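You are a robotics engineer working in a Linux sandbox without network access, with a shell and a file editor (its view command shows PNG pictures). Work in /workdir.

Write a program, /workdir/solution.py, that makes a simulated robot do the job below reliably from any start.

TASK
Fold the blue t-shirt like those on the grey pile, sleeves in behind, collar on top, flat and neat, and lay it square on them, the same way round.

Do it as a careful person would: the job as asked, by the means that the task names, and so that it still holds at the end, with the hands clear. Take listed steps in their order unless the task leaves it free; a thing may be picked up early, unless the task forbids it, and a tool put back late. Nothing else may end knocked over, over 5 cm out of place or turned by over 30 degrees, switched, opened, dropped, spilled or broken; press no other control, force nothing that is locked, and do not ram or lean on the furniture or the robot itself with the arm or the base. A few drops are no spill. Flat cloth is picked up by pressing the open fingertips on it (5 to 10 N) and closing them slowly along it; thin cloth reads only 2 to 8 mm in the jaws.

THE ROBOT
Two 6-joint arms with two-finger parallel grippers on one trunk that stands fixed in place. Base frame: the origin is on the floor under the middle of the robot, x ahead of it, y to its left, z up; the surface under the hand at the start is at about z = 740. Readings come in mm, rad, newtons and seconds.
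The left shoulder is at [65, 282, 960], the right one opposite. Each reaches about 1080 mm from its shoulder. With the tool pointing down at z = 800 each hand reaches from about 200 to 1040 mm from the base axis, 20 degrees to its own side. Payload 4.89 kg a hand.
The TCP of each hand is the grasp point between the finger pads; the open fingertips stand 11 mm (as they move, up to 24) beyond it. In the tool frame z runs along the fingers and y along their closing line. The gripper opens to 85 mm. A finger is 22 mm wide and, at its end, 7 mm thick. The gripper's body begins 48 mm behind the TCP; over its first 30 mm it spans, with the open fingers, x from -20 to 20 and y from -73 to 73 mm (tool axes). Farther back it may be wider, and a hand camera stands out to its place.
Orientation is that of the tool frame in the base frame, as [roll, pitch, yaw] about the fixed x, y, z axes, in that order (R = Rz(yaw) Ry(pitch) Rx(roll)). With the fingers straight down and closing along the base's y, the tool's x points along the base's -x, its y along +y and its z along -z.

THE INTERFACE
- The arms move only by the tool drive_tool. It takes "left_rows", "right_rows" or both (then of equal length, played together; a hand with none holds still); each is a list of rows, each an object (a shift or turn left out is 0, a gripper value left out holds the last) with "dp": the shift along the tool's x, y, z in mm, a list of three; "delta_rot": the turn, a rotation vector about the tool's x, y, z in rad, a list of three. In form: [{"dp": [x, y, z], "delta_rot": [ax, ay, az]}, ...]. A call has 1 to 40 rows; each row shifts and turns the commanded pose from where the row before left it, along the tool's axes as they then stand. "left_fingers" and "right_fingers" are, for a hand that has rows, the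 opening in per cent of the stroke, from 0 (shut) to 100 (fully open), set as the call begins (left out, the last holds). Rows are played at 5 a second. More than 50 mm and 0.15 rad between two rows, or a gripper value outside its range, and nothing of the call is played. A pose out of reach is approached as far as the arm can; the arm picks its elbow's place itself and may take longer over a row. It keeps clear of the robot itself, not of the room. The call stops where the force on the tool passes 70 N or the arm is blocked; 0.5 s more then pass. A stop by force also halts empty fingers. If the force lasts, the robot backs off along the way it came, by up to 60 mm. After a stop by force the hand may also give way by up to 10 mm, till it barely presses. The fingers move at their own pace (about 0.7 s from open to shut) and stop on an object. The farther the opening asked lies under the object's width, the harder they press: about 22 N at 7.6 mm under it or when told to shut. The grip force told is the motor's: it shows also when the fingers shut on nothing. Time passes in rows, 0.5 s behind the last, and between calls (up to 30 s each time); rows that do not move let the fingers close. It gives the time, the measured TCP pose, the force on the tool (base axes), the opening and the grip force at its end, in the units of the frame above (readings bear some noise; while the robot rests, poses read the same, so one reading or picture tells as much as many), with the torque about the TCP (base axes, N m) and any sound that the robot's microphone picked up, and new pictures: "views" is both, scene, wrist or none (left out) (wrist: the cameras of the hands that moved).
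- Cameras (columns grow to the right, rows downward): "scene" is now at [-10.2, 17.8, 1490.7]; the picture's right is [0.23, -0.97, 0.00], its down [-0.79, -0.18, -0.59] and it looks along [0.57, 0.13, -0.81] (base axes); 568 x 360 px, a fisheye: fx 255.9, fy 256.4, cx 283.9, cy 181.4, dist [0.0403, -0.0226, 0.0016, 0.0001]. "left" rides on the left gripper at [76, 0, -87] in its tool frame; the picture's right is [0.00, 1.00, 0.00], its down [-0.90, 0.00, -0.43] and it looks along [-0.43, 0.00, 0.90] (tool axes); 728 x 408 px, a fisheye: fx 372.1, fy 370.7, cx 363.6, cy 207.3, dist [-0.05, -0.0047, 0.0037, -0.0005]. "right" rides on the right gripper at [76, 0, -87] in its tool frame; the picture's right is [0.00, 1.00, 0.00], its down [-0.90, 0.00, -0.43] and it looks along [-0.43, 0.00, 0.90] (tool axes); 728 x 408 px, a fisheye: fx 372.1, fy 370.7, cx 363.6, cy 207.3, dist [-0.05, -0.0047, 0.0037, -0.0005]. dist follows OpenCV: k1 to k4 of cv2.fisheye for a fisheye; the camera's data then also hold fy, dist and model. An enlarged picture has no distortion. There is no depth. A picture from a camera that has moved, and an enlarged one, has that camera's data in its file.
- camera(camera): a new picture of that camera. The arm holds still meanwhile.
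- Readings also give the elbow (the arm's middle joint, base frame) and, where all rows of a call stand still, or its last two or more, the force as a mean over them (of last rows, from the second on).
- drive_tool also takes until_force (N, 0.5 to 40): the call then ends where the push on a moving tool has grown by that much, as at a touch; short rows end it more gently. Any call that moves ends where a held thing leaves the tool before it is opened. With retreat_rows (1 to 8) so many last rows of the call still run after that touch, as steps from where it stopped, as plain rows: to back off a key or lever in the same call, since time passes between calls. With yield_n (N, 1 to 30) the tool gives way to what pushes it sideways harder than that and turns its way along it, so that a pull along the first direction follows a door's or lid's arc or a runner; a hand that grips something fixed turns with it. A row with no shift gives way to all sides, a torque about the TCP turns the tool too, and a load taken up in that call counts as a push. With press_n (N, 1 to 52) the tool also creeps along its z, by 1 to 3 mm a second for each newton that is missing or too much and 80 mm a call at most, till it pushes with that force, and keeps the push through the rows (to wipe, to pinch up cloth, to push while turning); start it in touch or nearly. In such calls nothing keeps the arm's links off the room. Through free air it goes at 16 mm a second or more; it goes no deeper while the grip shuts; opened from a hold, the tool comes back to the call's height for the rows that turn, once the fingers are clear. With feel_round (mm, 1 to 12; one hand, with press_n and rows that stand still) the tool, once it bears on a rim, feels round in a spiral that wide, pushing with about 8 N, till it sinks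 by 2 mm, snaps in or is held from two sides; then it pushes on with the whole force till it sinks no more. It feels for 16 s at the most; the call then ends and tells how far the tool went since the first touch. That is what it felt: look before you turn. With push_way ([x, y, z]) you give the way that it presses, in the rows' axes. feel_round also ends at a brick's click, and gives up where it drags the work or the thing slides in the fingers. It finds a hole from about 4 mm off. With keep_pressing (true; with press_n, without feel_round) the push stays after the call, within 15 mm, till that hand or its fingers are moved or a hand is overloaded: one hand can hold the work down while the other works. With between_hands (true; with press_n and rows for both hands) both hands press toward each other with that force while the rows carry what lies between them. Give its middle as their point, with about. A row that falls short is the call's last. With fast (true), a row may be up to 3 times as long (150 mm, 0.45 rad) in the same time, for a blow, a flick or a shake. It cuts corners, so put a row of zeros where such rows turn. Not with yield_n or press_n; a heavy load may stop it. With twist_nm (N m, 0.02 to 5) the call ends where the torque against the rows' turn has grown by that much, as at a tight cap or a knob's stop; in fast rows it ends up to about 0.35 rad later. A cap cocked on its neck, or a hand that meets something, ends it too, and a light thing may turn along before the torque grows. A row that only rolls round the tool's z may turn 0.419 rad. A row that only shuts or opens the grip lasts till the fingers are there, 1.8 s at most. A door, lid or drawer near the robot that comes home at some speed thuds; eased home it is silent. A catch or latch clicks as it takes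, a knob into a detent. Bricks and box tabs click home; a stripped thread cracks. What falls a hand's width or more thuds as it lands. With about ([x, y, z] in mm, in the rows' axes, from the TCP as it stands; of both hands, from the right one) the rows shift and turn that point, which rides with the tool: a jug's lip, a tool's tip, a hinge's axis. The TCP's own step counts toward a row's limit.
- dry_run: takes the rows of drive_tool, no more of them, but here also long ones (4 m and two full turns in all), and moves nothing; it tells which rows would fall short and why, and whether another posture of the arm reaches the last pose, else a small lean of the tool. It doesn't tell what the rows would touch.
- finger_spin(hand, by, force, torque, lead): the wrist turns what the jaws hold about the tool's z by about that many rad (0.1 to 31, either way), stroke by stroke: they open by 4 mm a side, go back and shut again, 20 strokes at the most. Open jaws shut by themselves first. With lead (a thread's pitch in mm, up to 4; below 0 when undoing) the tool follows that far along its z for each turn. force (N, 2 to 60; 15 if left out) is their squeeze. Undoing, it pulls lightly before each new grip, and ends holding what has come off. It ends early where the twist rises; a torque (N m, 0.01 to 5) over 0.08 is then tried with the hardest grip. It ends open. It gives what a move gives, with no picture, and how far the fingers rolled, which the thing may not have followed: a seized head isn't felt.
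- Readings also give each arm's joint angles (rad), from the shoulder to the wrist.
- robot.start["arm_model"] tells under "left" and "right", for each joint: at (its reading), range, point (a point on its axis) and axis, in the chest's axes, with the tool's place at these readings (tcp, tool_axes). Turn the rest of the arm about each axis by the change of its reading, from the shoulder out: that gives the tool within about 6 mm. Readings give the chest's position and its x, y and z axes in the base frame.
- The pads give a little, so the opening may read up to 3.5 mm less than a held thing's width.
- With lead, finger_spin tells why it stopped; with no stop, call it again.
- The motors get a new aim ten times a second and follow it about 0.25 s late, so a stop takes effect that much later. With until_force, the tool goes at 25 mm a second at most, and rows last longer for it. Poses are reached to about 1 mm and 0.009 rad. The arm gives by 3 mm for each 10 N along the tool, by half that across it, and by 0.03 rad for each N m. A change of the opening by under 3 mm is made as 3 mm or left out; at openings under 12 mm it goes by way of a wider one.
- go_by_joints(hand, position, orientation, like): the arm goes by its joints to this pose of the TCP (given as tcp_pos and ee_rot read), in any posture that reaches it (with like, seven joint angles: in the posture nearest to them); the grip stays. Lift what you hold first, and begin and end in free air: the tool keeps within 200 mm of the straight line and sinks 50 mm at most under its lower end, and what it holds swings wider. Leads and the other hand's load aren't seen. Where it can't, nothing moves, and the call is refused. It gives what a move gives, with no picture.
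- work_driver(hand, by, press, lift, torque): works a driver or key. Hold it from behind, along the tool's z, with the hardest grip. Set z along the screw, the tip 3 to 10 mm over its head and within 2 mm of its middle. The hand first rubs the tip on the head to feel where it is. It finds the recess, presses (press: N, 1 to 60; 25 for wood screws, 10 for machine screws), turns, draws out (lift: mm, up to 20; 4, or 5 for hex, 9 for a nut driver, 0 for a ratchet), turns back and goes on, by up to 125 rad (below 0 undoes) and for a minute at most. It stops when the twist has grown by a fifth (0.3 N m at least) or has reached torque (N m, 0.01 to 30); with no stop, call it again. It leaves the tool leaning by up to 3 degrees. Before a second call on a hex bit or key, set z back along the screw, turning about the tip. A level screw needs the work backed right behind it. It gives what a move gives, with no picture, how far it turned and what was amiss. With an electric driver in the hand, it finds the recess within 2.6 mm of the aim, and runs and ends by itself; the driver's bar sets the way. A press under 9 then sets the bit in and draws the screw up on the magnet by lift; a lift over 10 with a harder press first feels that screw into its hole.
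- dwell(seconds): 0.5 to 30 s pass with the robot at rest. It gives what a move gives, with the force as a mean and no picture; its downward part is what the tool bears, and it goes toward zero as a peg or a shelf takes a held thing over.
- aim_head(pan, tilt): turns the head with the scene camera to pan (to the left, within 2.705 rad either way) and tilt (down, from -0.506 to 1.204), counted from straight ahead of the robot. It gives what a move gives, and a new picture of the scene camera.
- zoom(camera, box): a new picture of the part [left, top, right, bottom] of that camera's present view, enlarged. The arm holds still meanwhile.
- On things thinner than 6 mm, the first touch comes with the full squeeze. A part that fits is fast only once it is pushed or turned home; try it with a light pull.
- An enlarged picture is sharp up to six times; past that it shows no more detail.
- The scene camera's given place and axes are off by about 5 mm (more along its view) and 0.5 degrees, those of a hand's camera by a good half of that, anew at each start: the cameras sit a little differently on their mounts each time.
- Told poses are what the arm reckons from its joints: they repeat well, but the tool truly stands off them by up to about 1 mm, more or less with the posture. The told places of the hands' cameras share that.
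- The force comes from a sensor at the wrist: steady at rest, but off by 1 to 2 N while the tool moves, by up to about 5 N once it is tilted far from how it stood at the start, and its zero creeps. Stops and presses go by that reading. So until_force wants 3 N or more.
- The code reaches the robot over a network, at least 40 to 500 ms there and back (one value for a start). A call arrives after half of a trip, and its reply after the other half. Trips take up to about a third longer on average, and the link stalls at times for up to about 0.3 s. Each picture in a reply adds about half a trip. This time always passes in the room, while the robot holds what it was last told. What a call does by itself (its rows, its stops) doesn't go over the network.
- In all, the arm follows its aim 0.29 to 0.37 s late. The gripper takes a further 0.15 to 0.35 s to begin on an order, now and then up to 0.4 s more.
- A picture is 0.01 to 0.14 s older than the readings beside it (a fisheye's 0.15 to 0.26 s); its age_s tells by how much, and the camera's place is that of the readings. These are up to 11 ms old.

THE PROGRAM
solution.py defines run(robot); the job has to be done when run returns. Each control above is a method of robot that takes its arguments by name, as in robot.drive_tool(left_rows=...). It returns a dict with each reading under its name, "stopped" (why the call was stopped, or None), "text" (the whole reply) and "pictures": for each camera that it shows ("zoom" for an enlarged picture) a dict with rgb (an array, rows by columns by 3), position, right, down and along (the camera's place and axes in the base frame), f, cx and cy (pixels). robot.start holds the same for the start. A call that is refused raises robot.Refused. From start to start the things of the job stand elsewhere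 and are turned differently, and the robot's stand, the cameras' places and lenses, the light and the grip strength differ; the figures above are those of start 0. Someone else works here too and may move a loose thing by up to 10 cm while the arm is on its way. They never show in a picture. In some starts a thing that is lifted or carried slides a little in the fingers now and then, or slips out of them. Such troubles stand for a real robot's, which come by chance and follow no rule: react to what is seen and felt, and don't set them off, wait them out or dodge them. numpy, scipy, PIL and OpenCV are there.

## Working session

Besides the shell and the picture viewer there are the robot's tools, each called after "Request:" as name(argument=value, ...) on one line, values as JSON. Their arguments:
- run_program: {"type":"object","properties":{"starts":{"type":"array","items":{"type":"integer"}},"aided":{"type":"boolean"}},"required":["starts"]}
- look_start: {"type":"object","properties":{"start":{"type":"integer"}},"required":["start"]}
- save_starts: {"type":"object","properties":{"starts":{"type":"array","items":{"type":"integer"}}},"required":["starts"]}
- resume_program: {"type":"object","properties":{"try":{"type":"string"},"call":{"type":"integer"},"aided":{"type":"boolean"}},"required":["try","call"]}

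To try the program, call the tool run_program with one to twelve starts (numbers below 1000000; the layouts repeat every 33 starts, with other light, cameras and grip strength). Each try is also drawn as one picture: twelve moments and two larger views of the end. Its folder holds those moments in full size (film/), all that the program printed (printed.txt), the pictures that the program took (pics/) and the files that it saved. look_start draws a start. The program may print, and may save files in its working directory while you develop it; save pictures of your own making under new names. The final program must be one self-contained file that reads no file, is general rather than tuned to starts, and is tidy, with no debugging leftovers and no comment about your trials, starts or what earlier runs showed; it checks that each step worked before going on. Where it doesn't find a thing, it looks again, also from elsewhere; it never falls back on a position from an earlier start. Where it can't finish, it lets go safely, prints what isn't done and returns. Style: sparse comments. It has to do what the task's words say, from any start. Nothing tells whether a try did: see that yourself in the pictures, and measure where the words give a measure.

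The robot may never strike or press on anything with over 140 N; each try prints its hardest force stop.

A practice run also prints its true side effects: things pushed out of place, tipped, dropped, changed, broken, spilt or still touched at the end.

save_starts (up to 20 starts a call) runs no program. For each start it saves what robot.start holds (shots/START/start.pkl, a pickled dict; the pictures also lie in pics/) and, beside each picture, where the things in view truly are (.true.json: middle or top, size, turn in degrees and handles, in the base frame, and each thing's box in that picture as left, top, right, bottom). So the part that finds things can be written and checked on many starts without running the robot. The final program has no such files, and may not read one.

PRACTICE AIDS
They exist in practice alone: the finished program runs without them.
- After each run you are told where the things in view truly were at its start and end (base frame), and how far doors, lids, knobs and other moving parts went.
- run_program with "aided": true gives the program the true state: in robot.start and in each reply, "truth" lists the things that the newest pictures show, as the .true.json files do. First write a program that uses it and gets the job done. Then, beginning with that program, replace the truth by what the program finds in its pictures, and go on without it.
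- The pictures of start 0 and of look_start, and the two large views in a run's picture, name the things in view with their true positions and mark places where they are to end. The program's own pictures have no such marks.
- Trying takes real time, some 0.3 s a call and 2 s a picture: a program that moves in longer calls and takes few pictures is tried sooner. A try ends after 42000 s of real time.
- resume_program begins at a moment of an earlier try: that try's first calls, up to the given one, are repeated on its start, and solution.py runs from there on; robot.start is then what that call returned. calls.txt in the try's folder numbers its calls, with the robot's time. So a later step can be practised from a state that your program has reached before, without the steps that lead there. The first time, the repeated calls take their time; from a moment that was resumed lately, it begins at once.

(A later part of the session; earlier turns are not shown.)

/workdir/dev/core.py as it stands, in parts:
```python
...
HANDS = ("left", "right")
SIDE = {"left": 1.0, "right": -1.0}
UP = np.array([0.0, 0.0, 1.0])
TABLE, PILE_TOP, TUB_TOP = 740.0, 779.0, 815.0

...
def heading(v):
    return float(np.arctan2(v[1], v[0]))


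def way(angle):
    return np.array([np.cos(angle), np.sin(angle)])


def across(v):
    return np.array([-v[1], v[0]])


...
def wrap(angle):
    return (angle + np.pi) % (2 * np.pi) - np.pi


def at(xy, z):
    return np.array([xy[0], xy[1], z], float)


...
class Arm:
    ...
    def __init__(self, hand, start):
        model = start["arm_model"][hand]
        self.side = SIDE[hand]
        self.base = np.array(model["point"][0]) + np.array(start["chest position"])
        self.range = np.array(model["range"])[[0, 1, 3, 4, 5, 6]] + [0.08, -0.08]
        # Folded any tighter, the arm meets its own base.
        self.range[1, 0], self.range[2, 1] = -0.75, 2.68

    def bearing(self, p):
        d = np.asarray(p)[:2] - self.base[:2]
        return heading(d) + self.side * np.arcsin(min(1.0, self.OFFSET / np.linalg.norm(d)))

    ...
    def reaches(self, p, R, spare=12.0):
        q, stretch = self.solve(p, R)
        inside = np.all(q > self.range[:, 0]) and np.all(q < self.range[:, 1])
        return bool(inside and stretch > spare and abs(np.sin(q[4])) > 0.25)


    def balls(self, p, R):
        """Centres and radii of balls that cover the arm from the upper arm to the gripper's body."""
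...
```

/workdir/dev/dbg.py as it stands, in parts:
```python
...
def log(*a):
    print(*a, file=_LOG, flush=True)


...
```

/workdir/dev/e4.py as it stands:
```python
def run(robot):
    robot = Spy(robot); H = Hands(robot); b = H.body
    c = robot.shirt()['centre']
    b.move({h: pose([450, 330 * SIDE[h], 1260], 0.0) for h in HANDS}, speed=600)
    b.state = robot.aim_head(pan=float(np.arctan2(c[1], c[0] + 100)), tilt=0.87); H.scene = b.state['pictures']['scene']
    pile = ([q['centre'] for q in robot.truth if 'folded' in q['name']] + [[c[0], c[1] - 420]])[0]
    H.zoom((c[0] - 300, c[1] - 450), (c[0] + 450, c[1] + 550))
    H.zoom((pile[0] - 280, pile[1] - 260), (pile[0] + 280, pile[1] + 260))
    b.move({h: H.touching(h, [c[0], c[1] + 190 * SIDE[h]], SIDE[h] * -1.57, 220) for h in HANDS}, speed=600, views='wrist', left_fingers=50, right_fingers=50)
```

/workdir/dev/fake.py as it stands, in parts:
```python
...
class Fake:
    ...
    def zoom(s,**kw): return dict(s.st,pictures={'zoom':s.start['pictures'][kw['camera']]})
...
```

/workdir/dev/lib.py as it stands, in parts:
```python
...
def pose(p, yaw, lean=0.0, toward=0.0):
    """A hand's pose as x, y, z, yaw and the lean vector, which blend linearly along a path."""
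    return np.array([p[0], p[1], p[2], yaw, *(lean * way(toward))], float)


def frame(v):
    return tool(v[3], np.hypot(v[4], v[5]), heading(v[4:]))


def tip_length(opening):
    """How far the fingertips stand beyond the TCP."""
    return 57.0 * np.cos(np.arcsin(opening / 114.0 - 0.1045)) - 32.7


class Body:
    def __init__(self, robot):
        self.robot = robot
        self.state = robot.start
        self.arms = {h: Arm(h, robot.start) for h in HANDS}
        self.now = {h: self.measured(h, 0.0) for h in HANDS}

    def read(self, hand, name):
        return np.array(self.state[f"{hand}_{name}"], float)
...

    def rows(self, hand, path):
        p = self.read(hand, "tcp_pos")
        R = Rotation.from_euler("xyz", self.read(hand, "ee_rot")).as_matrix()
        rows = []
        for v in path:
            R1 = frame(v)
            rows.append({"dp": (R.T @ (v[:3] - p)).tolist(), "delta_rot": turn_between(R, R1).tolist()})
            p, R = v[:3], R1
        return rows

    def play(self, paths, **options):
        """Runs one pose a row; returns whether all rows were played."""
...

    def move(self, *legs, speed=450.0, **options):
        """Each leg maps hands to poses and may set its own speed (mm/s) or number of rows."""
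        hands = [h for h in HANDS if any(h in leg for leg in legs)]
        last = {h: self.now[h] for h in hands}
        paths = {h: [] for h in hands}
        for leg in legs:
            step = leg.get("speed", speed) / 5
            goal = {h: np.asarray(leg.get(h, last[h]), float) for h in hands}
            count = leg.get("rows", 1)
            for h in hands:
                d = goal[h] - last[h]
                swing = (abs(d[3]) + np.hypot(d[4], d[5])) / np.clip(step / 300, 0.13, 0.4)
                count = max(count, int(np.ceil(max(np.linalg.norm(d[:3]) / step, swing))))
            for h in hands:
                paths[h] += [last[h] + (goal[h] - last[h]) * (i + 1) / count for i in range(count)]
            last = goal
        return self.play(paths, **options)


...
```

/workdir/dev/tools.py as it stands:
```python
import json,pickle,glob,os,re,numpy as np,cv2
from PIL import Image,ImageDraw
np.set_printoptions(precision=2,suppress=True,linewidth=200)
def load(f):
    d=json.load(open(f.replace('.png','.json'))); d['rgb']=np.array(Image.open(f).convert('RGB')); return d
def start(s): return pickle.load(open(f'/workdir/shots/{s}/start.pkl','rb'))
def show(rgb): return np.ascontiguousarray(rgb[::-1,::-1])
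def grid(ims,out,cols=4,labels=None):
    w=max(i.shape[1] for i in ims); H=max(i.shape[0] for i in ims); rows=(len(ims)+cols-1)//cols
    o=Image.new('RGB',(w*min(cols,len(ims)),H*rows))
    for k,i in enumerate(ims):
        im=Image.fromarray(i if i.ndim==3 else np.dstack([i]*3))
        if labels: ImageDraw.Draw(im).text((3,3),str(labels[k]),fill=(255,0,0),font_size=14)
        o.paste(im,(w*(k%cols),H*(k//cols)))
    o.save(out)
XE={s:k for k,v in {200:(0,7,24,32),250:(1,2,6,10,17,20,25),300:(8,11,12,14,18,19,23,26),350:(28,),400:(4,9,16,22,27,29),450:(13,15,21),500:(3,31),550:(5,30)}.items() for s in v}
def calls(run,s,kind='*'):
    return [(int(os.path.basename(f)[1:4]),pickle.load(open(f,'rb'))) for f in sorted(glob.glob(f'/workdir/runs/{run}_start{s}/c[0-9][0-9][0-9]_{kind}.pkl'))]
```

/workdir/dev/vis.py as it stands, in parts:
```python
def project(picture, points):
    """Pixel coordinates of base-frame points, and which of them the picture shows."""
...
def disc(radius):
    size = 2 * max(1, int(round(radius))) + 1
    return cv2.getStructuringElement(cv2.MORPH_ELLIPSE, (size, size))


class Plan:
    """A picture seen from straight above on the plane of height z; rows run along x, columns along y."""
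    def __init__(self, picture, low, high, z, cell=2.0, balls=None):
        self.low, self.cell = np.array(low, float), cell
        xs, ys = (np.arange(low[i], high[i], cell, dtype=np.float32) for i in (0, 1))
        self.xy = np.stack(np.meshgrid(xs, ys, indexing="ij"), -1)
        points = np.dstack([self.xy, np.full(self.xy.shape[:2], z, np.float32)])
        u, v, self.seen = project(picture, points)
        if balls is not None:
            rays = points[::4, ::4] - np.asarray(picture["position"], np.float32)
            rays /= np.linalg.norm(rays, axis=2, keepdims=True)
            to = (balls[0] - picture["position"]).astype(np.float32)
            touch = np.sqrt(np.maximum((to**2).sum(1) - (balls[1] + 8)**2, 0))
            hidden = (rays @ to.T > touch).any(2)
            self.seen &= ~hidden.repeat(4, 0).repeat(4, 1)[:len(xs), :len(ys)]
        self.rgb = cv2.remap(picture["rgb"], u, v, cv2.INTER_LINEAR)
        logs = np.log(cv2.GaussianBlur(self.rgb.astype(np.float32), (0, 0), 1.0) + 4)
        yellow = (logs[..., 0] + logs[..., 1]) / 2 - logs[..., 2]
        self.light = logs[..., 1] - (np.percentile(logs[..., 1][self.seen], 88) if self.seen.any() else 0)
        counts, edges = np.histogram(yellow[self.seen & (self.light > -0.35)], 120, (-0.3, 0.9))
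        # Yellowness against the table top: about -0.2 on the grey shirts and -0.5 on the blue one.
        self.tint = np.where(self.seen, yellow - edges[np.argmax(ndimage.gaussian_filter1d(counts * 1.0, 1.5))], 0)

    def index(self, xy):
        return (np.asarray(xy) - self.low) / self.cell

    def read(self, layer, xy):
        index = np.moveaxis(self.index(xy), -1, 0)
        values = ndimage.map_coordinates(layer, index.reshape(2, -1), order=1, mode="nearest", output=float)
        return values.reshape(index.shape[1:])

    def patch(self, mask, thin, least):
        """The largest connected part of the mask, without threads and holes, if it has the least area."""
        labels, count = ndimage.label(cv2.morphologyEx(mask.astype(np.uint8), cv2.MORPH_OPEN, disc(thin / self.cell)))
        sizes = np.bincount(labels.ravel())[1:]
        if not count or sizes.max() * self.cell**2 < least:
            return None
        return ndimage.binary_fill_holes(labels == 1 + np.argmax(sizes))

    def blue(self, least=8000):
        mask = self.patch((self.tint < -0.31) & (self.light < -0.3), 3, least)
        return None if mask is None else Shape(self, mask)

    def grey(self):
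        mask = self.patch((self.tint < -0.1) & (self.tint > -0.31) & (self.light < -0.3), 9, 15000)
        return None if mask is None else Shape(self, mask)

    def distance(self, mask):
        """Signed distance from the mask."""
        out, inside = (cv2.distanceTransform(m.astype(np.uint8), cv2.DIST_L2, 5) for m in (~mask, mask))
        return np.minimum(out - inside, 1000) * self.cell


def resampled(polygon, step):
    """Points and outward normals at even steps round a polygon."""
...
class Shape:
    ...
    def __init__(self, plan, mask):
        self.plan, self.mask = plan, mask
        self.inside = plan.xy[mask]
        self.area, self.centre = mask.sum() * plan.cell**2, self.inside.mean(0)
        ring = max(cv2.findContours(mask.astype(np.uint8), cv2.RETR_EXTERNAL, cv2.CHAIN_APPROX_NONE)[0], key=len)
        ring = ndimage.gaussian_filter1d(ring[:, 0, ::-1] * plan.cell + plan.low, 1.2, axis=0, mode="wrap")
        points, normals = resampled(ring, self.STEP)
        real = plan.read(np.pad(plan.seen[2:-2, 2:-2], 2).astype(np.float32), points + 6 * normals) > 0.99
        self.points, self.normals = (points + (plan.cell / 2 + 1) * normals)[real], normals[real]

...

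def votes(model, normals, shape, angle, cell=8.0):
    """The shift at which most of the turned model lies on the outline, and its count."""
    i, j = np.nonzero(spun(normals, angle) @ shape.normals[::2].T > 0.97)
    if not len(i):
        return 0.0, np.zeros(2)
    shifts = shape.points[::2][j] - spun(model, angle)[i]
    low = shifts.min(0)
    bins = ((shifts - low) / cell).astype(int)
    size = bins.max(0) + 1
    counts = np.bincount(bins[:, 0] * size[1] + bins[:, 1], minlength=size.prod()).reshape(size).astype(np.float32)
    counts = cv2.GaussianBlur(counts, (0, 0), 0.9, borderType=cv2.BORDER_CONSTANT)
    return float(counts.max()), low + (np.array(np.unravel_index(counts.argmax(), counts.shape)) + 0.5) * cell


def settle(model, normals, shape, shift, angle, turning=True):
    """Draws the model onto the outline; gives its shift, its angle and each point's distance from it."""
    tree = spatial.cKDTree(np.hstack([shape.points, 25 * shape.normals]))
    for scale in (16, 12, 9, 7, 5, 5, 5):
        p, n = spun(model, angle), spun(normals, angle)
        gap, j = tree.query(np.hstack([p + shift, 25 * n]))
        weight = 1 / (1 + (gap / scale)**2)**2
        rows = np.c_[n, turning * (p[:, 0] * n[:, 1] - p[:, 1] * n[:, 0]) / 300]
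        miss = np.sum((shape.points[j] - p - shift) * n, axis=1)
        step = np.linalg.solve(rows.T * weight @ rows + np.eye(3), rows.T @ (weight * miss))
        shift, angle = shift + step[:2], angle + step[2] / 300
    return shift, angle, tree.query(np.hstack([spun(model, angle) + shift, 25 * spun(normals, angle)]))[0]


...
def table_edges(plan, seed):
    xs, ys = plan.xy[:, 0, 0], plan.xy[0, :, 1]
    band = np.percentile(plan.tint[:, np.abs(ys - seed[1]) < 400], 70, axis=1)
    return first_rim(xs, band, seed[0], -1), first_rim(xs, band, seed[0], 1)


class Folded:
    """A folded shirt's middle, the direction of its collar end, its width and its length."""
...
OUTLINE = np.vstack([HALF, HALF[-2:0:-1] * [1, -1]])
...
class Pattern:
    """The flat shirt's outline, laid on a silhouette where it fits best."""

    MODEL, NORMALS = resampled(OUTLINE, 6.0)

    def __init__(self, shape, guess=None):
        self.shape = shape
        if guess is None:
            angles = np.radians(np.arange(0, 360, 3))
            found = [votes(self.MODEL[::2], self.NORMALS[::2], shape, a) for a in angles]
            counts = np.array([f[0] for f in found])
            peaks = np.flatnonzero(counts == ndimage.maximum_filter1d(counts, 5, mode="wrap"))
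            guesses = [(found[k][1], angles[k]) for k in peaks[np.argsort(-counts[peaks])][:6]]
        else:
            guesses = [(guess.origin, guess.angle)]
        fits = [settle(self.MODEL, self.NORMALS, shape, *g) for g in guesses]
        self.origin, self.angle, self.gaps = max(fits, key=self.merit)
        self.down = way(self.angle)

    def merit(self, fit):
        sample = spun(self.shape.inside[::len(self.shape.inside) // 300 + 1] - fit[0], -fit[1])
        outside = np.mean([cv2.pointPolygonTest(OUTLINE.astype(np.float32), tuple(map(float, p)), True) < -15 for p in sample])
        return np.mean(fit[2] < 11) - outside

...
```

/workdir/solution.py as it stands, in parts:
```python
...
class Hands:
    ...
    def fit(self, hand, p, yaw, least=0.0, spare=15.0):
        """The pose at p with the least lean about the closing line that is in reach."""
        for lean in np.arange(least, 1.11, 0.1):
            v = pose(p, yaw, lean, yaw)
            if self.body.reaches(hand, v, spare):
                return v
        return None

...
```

View /workdir/pics/a.png

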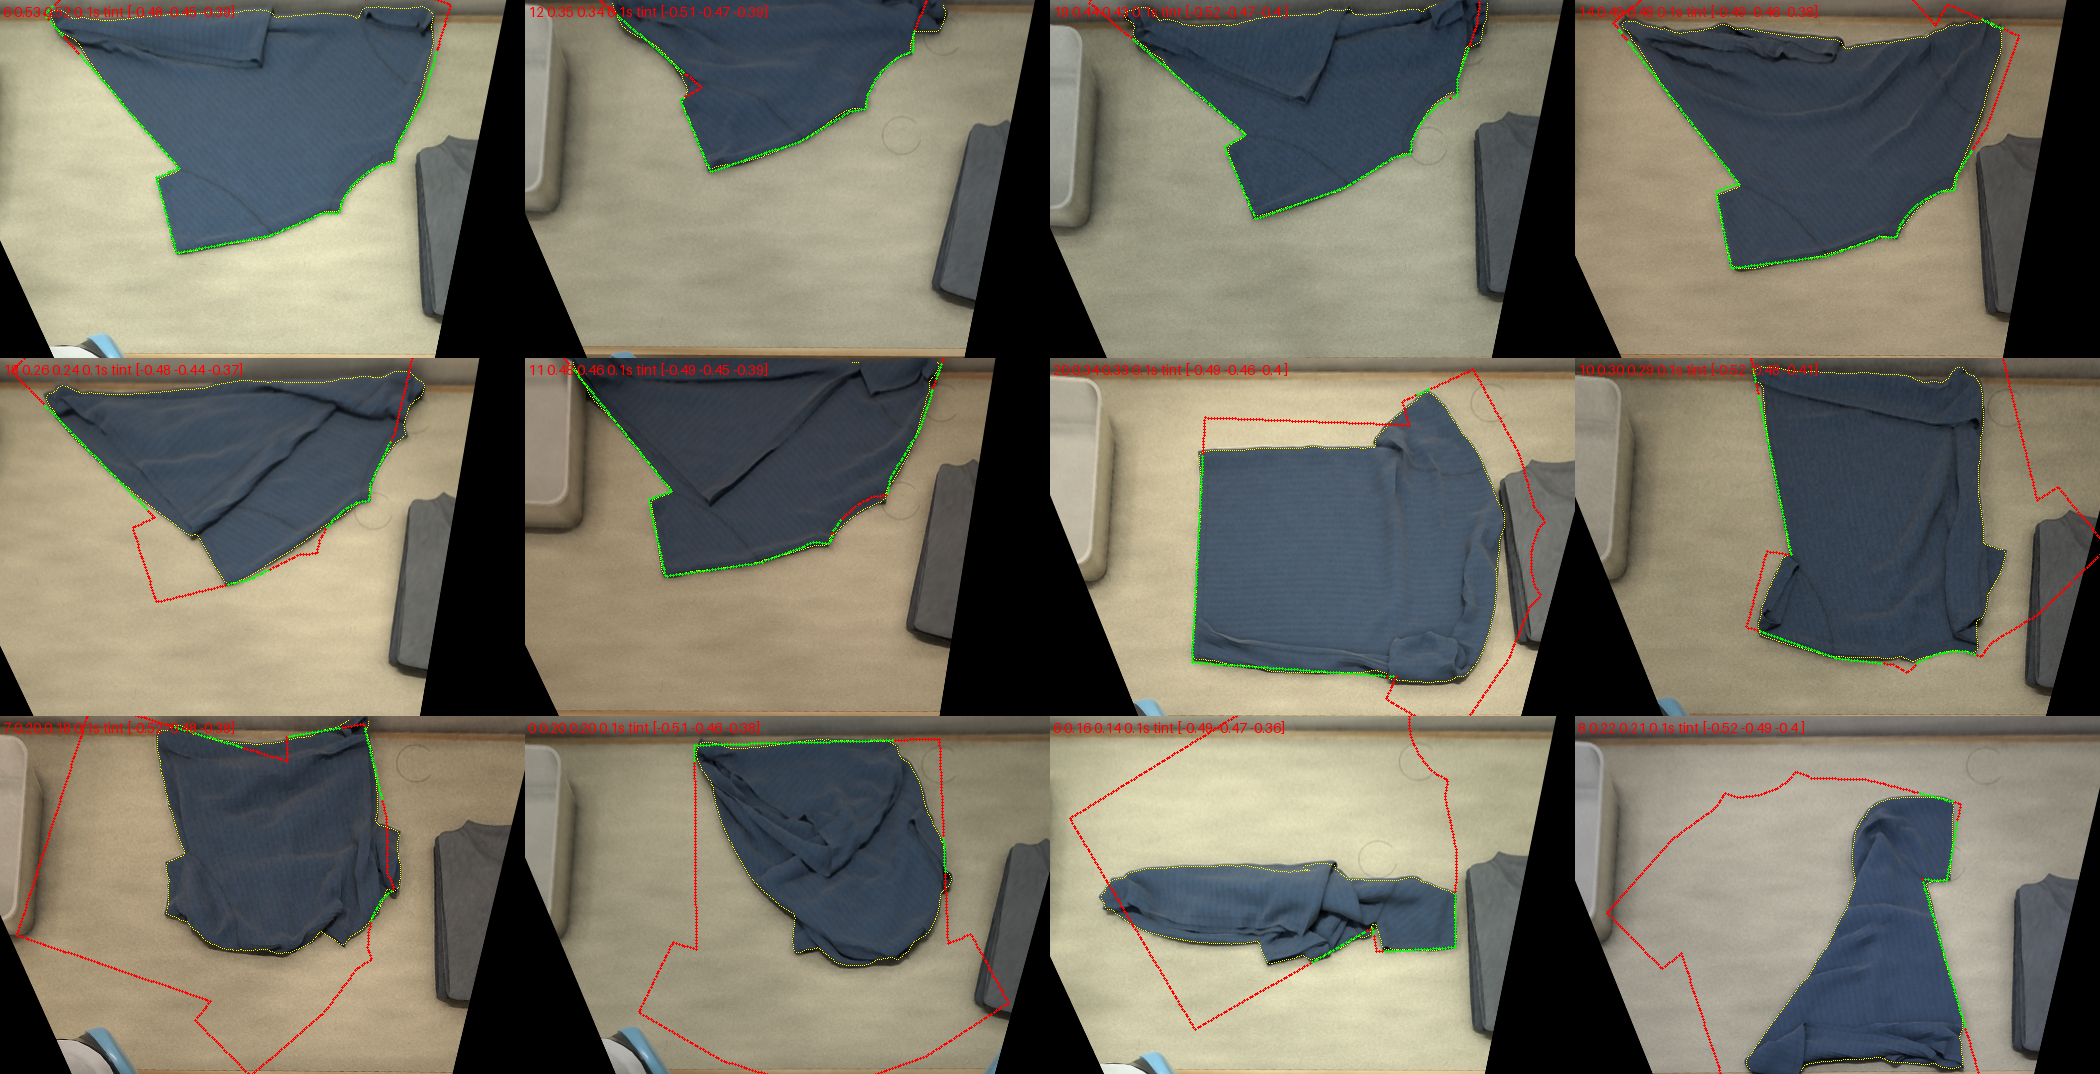

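```bash
cd /workdir; ls dev; wc -l dev/core.py dev/vis.py dev/body.py; cat > /tmp/g2.py <<'E'
import sys,time; sys.path.insert(0,'/workdir/dev')
from tools import *
from lib import *
ims=[];lab=[]
for s,n in ((6,11),(14,11),(20,33),(19,11)):
    z=load(f'runs/006_start{s}/pics/{n:03d}_zoom.png')
    P=Plan(z,(XE[s]+100,-450),(XE[s]+650,600),743)
    J=lambda a: show(cv2.applyColorMap(np.clip(a,0,255).astype(np.uint8),cv2.COLORMAP_JET)[...,::-1])
    ims+=[show(P.rgb),J((P.tint+0.55)*400),J((P.light+1.4)*170)]; lab+=[s,'tint -0.55..0.09','light -1.4..0.1']
grid(ims,'pics/a.png',3,lab)
E
rm -f pics/a.png; python3 /tmp/g2.py
```

```text
body.py
chain.py
core.py
dbg.py
e2.py
e3.py
e4.py
e5.py
fake.py
layouts.json
lib.py
mont.py
plans.py
prim.py
tools.py
vis.py
  117 dev/core.py
  236 dev/vis.py
   82 dev/body.py
  435 total
```

View /workdir/pics/a.png

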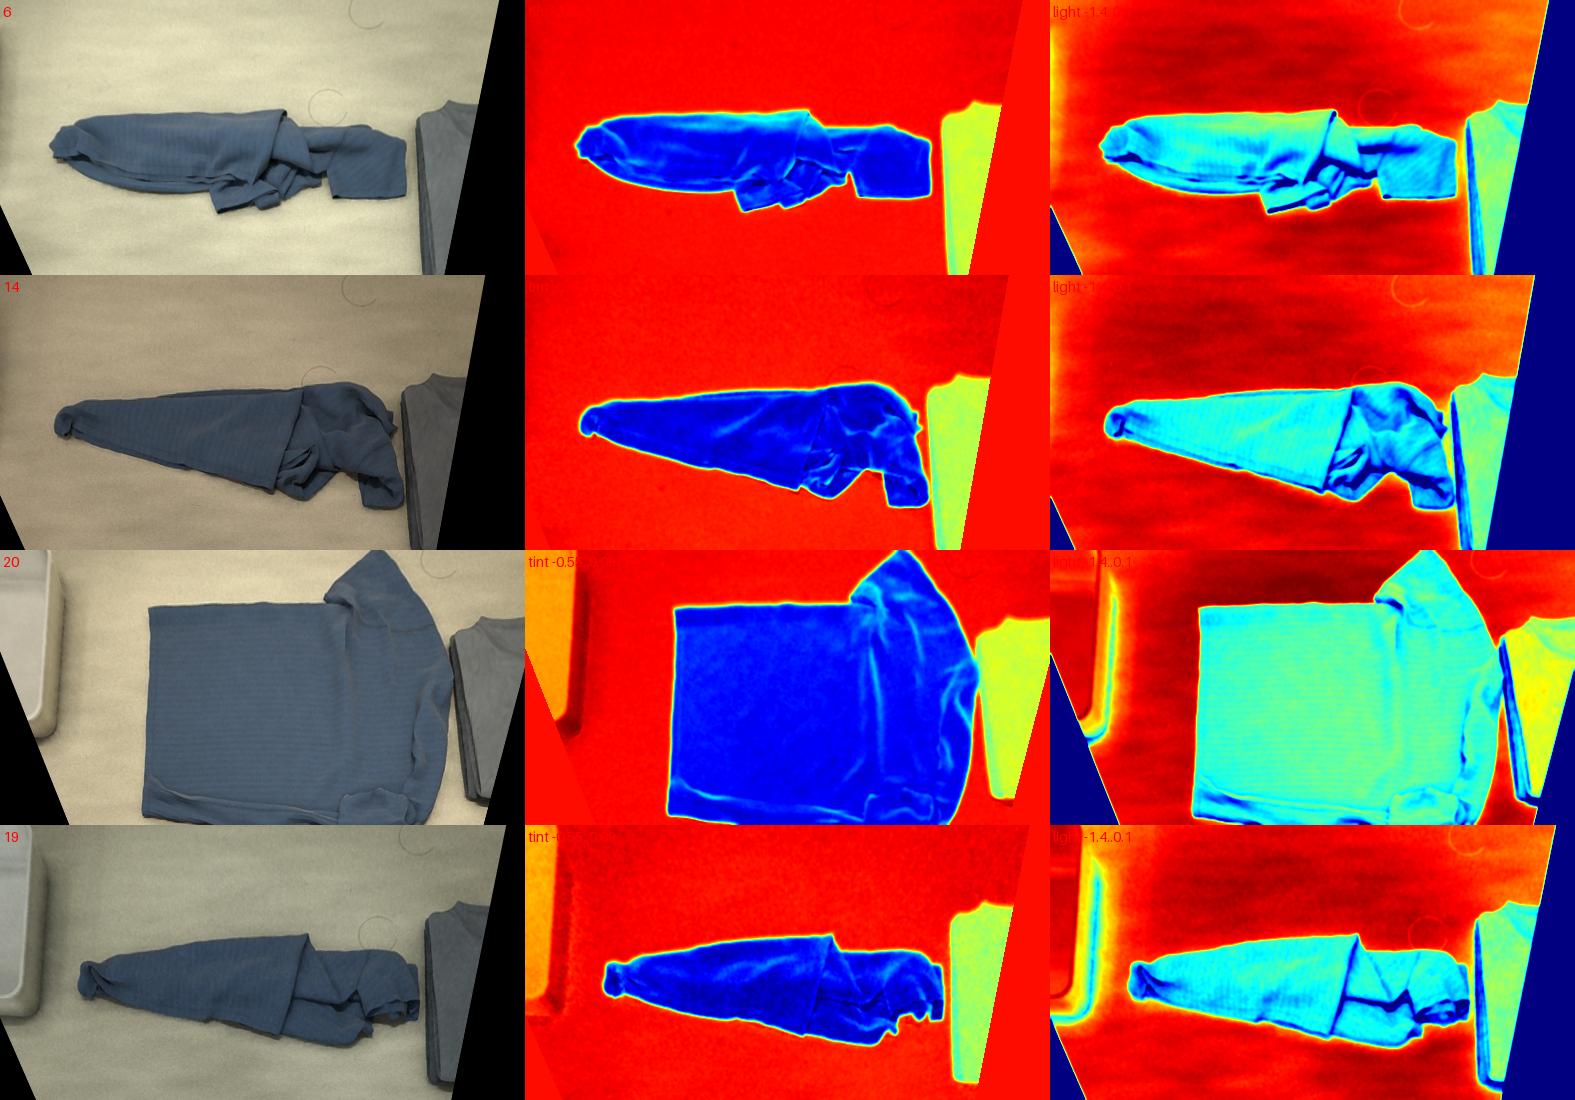

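```bash
cd /workdir/dev; python3 - <<'E'
s=open('vis.py').read()
s=s.replace('''        mask = self.patch((self.tint < -0.31) & (self.light < -0.3), 3, least)
        return''','''        core = (self.tint < -0.33) & (self.light < -0.3)
        rim = cv2.dilate(core.astype(np.uint8), disc(8 / self.cell)).astype(bool) & (self.tint < -0.25)
        mask = self.patch(rim, 3, least)
        return''')
s=s.replace("(self.tint > -0.31) & (self.light < -0.3), 9, 15000)","(self.tint > -0.28) & (self.light < -0.3), 9, 15000)")
s=s.replace("points + (plan.cell / 2 + 1) * normals","points + plan.cell / 2 * normals")
s=s.replace("def votes(model, normals, shape, angle, cell=8.0):","def votes(model, normals, weights, shape, angle, cell=8.0):")
s=s.replace("bins[:, 0] * size[1] + bins[:, 1], minlength","bins[:, 0] * size[1] + bins[:, 1], weights[i], minlength")
s=s.replace("+ np.eye(3), rows.T","+ 3 * np.eye(3), rows.T")
s=s.replace('''    MODEL, NORMALS = resampled(OUTLINE, 6.0)
''','''    MODEL, NORMALS = resampled(OUTLINE, 6.0)
    # The neck and the sleeves' ends tell more than the long straight edges do.
    WEIGHTS = np.select([MODEL[:, 0] < 32, np.abs(MODEL[:, 1]) > 260, MODEL[:, 0] < 290], [3.0, 1.6, 1.0], 0.6)
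''')
s=s.replace("votes(self.MODEL[::2], self.NORMALS[::2], shape, a)","votes(self.MODEL[::2], self.NORMALS[::2], self.WEIGHTS[::2], shape, a)")
s=s.replace("return np.mean(fit[2] < 11) - outside","return np.average(fit[2] < 11, weights=self.WEIGHTS) - 0.5 * outside")
s=s.replace("[:6]]","[:8]]")
open('vis.py','w').write(s)

s=open('body.py').read()
i=s.index("    def move(self")
s=s[:i]+'''    def paths(self, legs, start=None):
        """Each leg maps hands to poses and may set its own speed (mm/s) or number of rows."""
        hands = [h for h in HANDS if any(h in leg for leg in legs)]
        last = {h: (start or self.now)[h] for h in hands}
        paths = {h: [] for h in hands}
        for leg in legs:
            step = leg.get("speed", 600) / 5
            goal = {h: np.asarray(leg.get(h, last[h]), float) for h in hands}
            count = leg.get("rows", 1)
            for h in hands:
                d = goal[h] - last[h]
                swing = (abs(d[3]) + np.hypot(d[4], d[5])) / np.clip(step / 300, 0.13, 0.4)
                count = max(count, int(np.ceil(max(np.linalg.norm(d[:3]) / step, swing))))
            for h in hands:
                paths[h] += [last[h] + (goal[h] - last[h]) * (i + 1) / count for i in range(count)]
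            last = goal
        return paths
'''
s=s.replace('''class Body:''','''def tipped(tip, yaw, lean=0.0, toward=0.0, opening=5.0):
    """The pose that has the fingertips at tip."""
    v = pose(tip, yaw, lean, toward)
    v[:3] -= tip_length(opening) * frame(v)[:, 2]
    return v


def raised(poses, by):
    return {h: v + [0, 0, by, 0, 0, 0] for h, v in poses.items()}


class Body:''')
s=s.replace('''    def rows(self, hand, path):''','''    def balls(self, hand, v):
        return self.arms[hand].balls(v[:3], frame(v))

    def gap(self, poses):
        (a, ra), (b, rb) = (self.balls(h, poses[h]) for h in HANDS)
        return float(np.min(spatial.distance.cdist(a, b) - ra[:, None] - rb))

    def tip(self, hand):
        return self.now[hand][:3] + tip_length(5.0) * frame(self.now[hand])[:, 2]

    def rows(self, hand, path):''')
open('body.py','w').write(s)
E
cat > room.py <<'E'


class Again(Exception):
    """A step did not go as planned, and a new look has to decide what comes next."""


class Hopeless(Exception):
    """The job cannot be finished."""


class Room:
    """What the head camera tells about the table and the things on it."""

    def __init__(self, robot, body):
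        self.robot, self.body = robot, body
        self.error = np.zeros(2)
        self.near = self.far = self.pile = self.plan = None

    def picture(self, reply, camera="scene"):
        picture = reply["pictures"][camera]
        return dict(picture, position=np.asarray(picture["position"], float) + at(self.error, 0))

    def hidden(self):
        return tuple(map(np.concatenate, zip(*(self.body.balls(h, self.body.now[h]) for h in HANDS))))

    def survey(self):
        """Finds the blue shirt, turns the head to it and finds the table's edges."""
        pan = self.robot.start["head pan, tilt"][0]
        for pan in (pan, 0.0, -0.6, 0.6):
            scene = self.picture(self.robot.aim_head(pan=float(pan), tilt=0.87))
            shirt = Plan(scene, (150, -1300), (1350, 1300), TABLE, 4.0, self.hidden()).blue()
            if shirt is None:
                continue
            pan = heading(shirt.centre + [100, -30])
            scene = self.picture(self.robot.aim_head(pan=float(pan), tilt=0.87))
            self.middle = float(shirt.centre[1])
            plan = Plan(scene, (100, self.middle - 600), (1350, self.middle + 600), TABLE, 4.0, self.hidden())
            self.near, self.far = table_edges(plan, shirt.centre)
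            if self.near is not None and self.far is not None and self.far - self.near > 450:
                return scene
        raise Hopeless("the blue shirt or the table was not found")

    def whole(self, z):
        return Plan(self.scene, (self.near, self.middle - 950), (self.far + 30, self.middle + 950), z, 4.0, self.hidden())

    def close(self, points, z, margin=70):
        """An enlarged plan of the place that the points cover."""
        low, high = points.min(0) - margin, points.max(0) + margin
        ring = points[cv2.convexHull(points.astype(np.float32), returnPoints=False)[:, 0]]
        ring = (ring[:, None] + margin * way(np.arange(8) * np.pi / 4).T).reshape(-1, 2)
        u, v, _ = project(self.scene, np.c_[ring, np.full(len(ring), z)])
        rows, columns = self.scene["rgb"].shape[:2]
        box = [max(0, u.min()), max(0, v.min()), min(columns - 1, u.max()), min(rows - 1, v.max())]
        self.zoom = self.picture(self.robot.zoom(camera="scene", box=[int(c) for c in box]), "zoom")
        return Plan(self.zoom, (max(low[0], self.near), low[1]), high, z, 2.0, self.hidden())

    def update(self, scene):
        self.scene = scene
        plan = self.plan = self.whole(PILE_TOP - 17)
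        grey = plan.grey()
        if grey is not None:
            pile = Folded(grey)
            if abs(pile.width - WIDTH) < 45 and abs(pile.length - FOLDED) < 55 and grey.area > 0.8 * WIDTH * FOLDED:
                self.pile = pile
        pile = np.zeros(plan.seen.shape, np.uint8) if grey is None else grey.mask.astype(np.uint8)
        if self.pile is not None:
            corners = self.pile.at(np.array([1, 1, -1, -1]) * WIDTH / 2, np.array([1, -1, -1, 1]) * (FOLDED / 2 - 8))
            cv2.fillConvexPoly(pile, plan.index(corners)[:, ::-1].round().astype(np.int32), 1)
        self.from_pile = plan.distance(pile > 0)
        high = self.whole(TUB_TOP - 5)
        cloth = cv2.dilate((high.tint < -0.13).astype(np.uint8) & (high.light < -0.4), disc(7)) > 0
        other = (ndimage.uniform_filter(high.tint, 3) < -0.036) & ~cloth & (high.xy[..., 0] < self.far - 125)
        other = cv2.morphologyEx(other.astype(np.uint8), cv2.MORPH_OPEN, disc(7))
        # The wall shows through behind the tub, so its far part is taken as continued.
        other = ndimage.maximum_filter1d(other, 21, axis=0, origin=10)
        self.from_other = plan.distance(other > 0) - 10

    def clearance(self, xy):
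        return np.minimum(self.plan.read(self.from_pile, xy), self.plan.read(self.from_other, xy))

    def ground(self, xy):
        return PILE_TOP if self.plan.read(self.from_pile, xy) < 0 else TABLE

    def clear(self, centres, radii):
        """Whether the balls keep off the walls, the table and what stands on it."""
        if self.plan is None:
            return True
        x, y, under = centres[:, 0], centres[:, 1], centres[:, 2] - radii
        right = min(-600.0, (self.middle - 450 if self.pile is None else self.pile.centre[1]) - 260)
        if np.any(x + radii > self.far - 8) or np.any((y - radii < right) & (x > 250)) or under.min() < TABLE + 2:
            return False
        for layer, top in ((self.from_pile, PILE_TOP + 4), (self.from_other, TUB_TOP + 4)):
            low = under < top
            if low.any() and np.any(self.plan.read(layer, centres[low, :2]) < radii[low]):
                return False
        return True
E
cat > prim.py <<'E'


class Hands:
    """Moves of one hand or both, checked against the reach, the room and each other."""

    PARKED = {"left": pose([420, 380, 1270], 0.0), "right": pose([380, -330, 1270], 0.0)}
    HOVER = 210.0

    def __init__(self, robot):
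        self.robot = robot
        self.body = Body(robot)
        self.room = Room(robot, self.body)
        self.holding = set()

    def fits(self, hand, v, spare=12.0):
        return self.body.reaches(hand, v, spare) and self.room.clear(*self.body.balls(hand, v))

    def free(self, paths):
        poses = [dict(zip(paths, each)) for each in zip(*paths.values())]
        return all(all(self.fits(h, v, 2.0) for h, v in p.items()) and (len(p) < 2 or self.body.gap(p) > 6) for p in poses)

    def held(self, hand, tip, yaw, least=0.0):
        """The pose for the fingertips at tip that leans least, outward or inward."""
        toward = self.body.arms[hand].bearing(tip)
        for lean in (*np.arange(least, 1.25, 0.1), *-np.arange(0.1 - least, 0.75, 0.1)):
            v = tipped(tip, yaw, lean, toward)
            if self.fits(hand, v):
                return v
        return None

    def pinching(self, hand, xy, line, slack=0.0, prefer=None, opening=42.0, above=5.0):
        """The poses over and on xy for fingers that close along the heading line, give or take slack."""
        own = self.body.arms[hand].bearing(xy)
        prefer = own + 0.4 * SIDE[hand] if prefer is None else prefer
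        ground = self.room.ground(xy)
        options = []
        for off in np.arange(-6, 7) * 0.26:
            for yaw in own + wrap(line + off + np.array([-0.5, 0.5]) * np.pi - own):
                if abs(off) <= slack and abs(yaw - own) < 2.5:
                    options += [(abs(off) + 0.8 * abs(lean) + 0.2 * abs(yaw - prefer), yaw, lean) for lean in np.arange(-6, 7) * 0.12]
        for _, yaw, lean in sorted(options):
            v = tipped(at(xy, ground + above + 11 * abs(np.sin(lean))), yaw, lean, yaw, opening)
            fingers = xy + np.outer([-1, 1], across(way(yaw))) * (opening / 2 + 4)
            if not self.fits(hand, v, 8.0) or not self.fits(hand, v + [0, 0, 50, 0, 0, 0], 2.0):
                continue
            if fingers[:, 0].min() < self.room.near + 4 or (ground == TABLE and self.room.clearance(fingers).min() < 12):
                continue
            hover = self.held(hand, at(xy, ground + self.HOVER), yaw)
            if hover is not None:
                return hover, v
        return None

    def go(self, *legs, **options):
        b = self.body
        paths = b.paths(legs)
        if len(paths) == 1:
            self.make_way(paths)
        if not all(self.room.clear(*b.balls(h, v)) for h, path in paths.items() for v in path[:-1] if v[2] > b.now[h][2] + 60):
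            raise Again("the way is not clear")
        if not b.play(paths, **options) and "until_force" not in options:
            raise Again(b.state["stopped"])
        if any(b.read(h, "gripper_width") < 0.7 for h in self.holding):
            raise Again("the shirt slipped from the fingers")

    def make_way(self, paths):
        b = self.body
        (hand, path), = paths.items()
        idle = other(hand)
        for out in (0, 120, 240, 360):
            v = b.now[idle] + [0, out * SIDE[idle], out / 4, 0, 0, 0]
            if min(b.gap({hand: p, idle: v}) for p in path) > 35:
                break
        if out and idle not in self.holding and self.fits(idle, v):
            b.play(b.paths([{idle: v}]))

    def park(self, *legs, **options):
        """Takes both hands out of the head camera's view; returns its picture."""
        self.body.play(self.body.paths([*legs, self.PARKED]), views="scene", **options)
        return self.room.picture(self.body.state)

    def pinch(self, poses, shape, radius, opening=42.0):
        """Pinches the cloth after checking its place with the hand cameras; returns the fingertips' places."""
        b = self.body
        self.go({h: p[0] for h, p in poses.items()}, {"rows": 1}, views="wrist", **{h + "_fingers": opening / 0.85 for h in poses})
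        low, shifts = {h: p[1].copy() for h, p in poses.items()}, []
        for h, v in low.items():
            shift = self.misplaced(b.state["pictures"][h], shape, v[:2], radius)
            if shift is not None:
                v[:2] += shift
                shifts.append(shift)
        self.doubts = self.doubts + 1 if len(shifts) < len(low) else 0
        if self.doubts == 1:
            raise Again("the shirt is not where it was seen")
        if shifts and radius > 150:
            self.room.error += np.mean(shifts, 0)
        self.go(raised(low, 50), dict(raised(low, 20), speed=300), dict(low, speed=120))
        self.go(dict(low, rows=3), press_n=7.0)
        self.holding = set(low)
        self.go(dict({h: b.now[h] for h in low}, rows=4), press_n=7.0, **{h + "_fingers": 0 for h in low})
        return {h: b.tip(h)[:2] for h in low}

    doubts = 0

    @staticmethod
    def misplaced(picture, shape, xy, radius):
        """By how much the cloth round xy lies off its silhouette, as a hand camera sees it; None if it differs."""
        clear_of_fingers = dict(picture, rgb=picture["rgb"][:int(0.56 * len(picture["rgb"]))])
        seen = Plan(clear_of_fingers, xy - radius, xy + radius, shape.plan.z).blue(500)
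        if seen is None or len(seen.points) < 12:
            return None
        shift, _, gaps = settle(seen.points, seen.normals, shape, np.zeros(2), 0.0, turning=False)
        log('   reg', -shift, len(gaps), np.mean(gaps < 9).round(2))
        return -shift if np.mean(gaps < 9) > 0.45 and np.linalg.norm(shift) < 30 else None

    def legs(self, yaws, *ways):
        """Turns (fingertip places, height, twist, leg options) into legs; None if one is out of reach."""
        legs = []
        for places, height, twist, options in ways:
            leg = {h: self.held(h, at(xy, TABLE + height), yaws[h] + twist) for h, xy in places.items()}
            if any(v is None for v in leg.values()):
                return None
            legs.append(dict(leg, **options))
        return legs

    def let_go(self, opening=32.0):
        here = {h: self.body.now[h] for h in self.holding}
        self.holding = set()
        up = {h: self.lifted(h, v, 130) for h, v in here.items()}
        return self.park(dict(here, rows=3), dict(raised(here, 30), speed=150), up, **{h + "_fingers": opening / 0.85 for h in here})

    def lifted(self, hand, v, by):
        """The pose that much higher, drawn in where it would be out of reach."""
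        inward = -way(self.body.arms[hand].bearing(v))
        for back in range(0, 200, 20):
            up = v + [*(back * inward), by, 0, 0, 0]
            if self.body.reaches(hand, up, 4.0):
                return up
        return v + [0, 0, by, 0, 0, 0]
E
sed -i 's/self.low, self.cell = np.array(low, float), cell/self.low, self.cell, self.z = np.array(low, float), cell, z/' vis.py
sed -i 's/^TABLE, PILE_TOP, TUB_TOP = 740.0, 779.0, 815.0/TABLE, PILE_TOP, TUB_TOP = 740.0, 779.0, 815.0\nWIDTH, FOLDED = 286.0, 372.0/' core.py
cat core.py body.py vis.py room.py prim.py > lib.py; echo "log=lambda *a:None" >> lib.py
cd ..; python3 -c "
import pickle; s=pickle.load(open('shots/0/start.pkl','rb')); print([k for k in s])"
cat > /tmp/g2.py <<'E'
import sys,time; sys.path.insert(0,'/workdir/dev')
from tools import *
from lib import *
ims=[];lab=[]
for s in range(11):
    c=dict(calls('007',s)); st=start(s)
    class R: 
        start=st
        def aim_head(self,**k): return c[2]
    B=Body(R()); B.now={h:pose([450,330*SIDE[h],1260],0.) for h in HANDS}
    t=time.time(); room=Room(R(),B); room.update(room.survey()); t=time.time()-t
    P=room.plan; im=P.rgb.copy(); im[~P.seen]//=3
    im[np.abs(room.from_pile)<5]=(255,0,0); im[np.abs(room.from_other)<4]=(0,255,0)
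    tp=[q for q in c[5]['truth'] if 'folded' in q['name']]
    p=room.pile
    if p is not None and tp: print(s,room.near-XE[s],room.far-XE[s],p.centre-tp[0]['centre'][:2],round(np.degrees(heading(p.collar))-90-tp[0]['yaw'],1),round(p.width),round(p.length),round(p.notch),round(t,2))
    else: print(s,p)
    ims.append(show(im)); lab.append(s)
grid(ims,'pics/a.png',3,lab)
E
rm -f pics/a.png; python3 /tmp/g2.py
```

```text
['stopped', 'text', 'clock', 'left_tcp_pos', 'left_ee_rot', 'left_force', 'left_torque', 'left_gripper_width', 'left_finger_force', 'left_joint angles', 'left_elbow', 'right_tcp_pos', 'right_ee_rot', 'right_force', 'right_torque', 'right_gripper_width', 'right_finger_force', 'right_joint angles', 'right_elbow', 'chest position', 'chest axes', 'head pan, tilt', 'pictures', 'arm_model']
0 8.0 676.0 [2.36 3.15] -1.4 284 353 9 0.05
1 10.0 694.0 [ 8.76 26.27] -2.8 298 347 12 0.04
2 2.0 694.0 [2.57 0.67] -2.1 286 361 11 0.04
3 -4.0 680.0 [-8.4  -2.46] -1.3 283 356 10 0.04
4 12.0 704.0 [ 8.15 17.81] -2.8 284 359 11 0.05
5 -2.0 670.0 [-14.01  15.66] -2.0 285 354 10 0.04
6 6.0 690.0 [ 4.33 -0.01] -1.5 289 355 13 0.04
7 4.0 688.0 [-3.87  4.87] -1.1 287 355 11 0.04
8 0.0 676.0 [ 0.9  14.31] -1.9 286 354 12 0.04
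9 8.0 680.0 [ 2.36 -3.76] -0.7 277 355 12 0.04
10 2.0 682.0 [-1.26 21.71] -2.3 284 355 9 0.04
```

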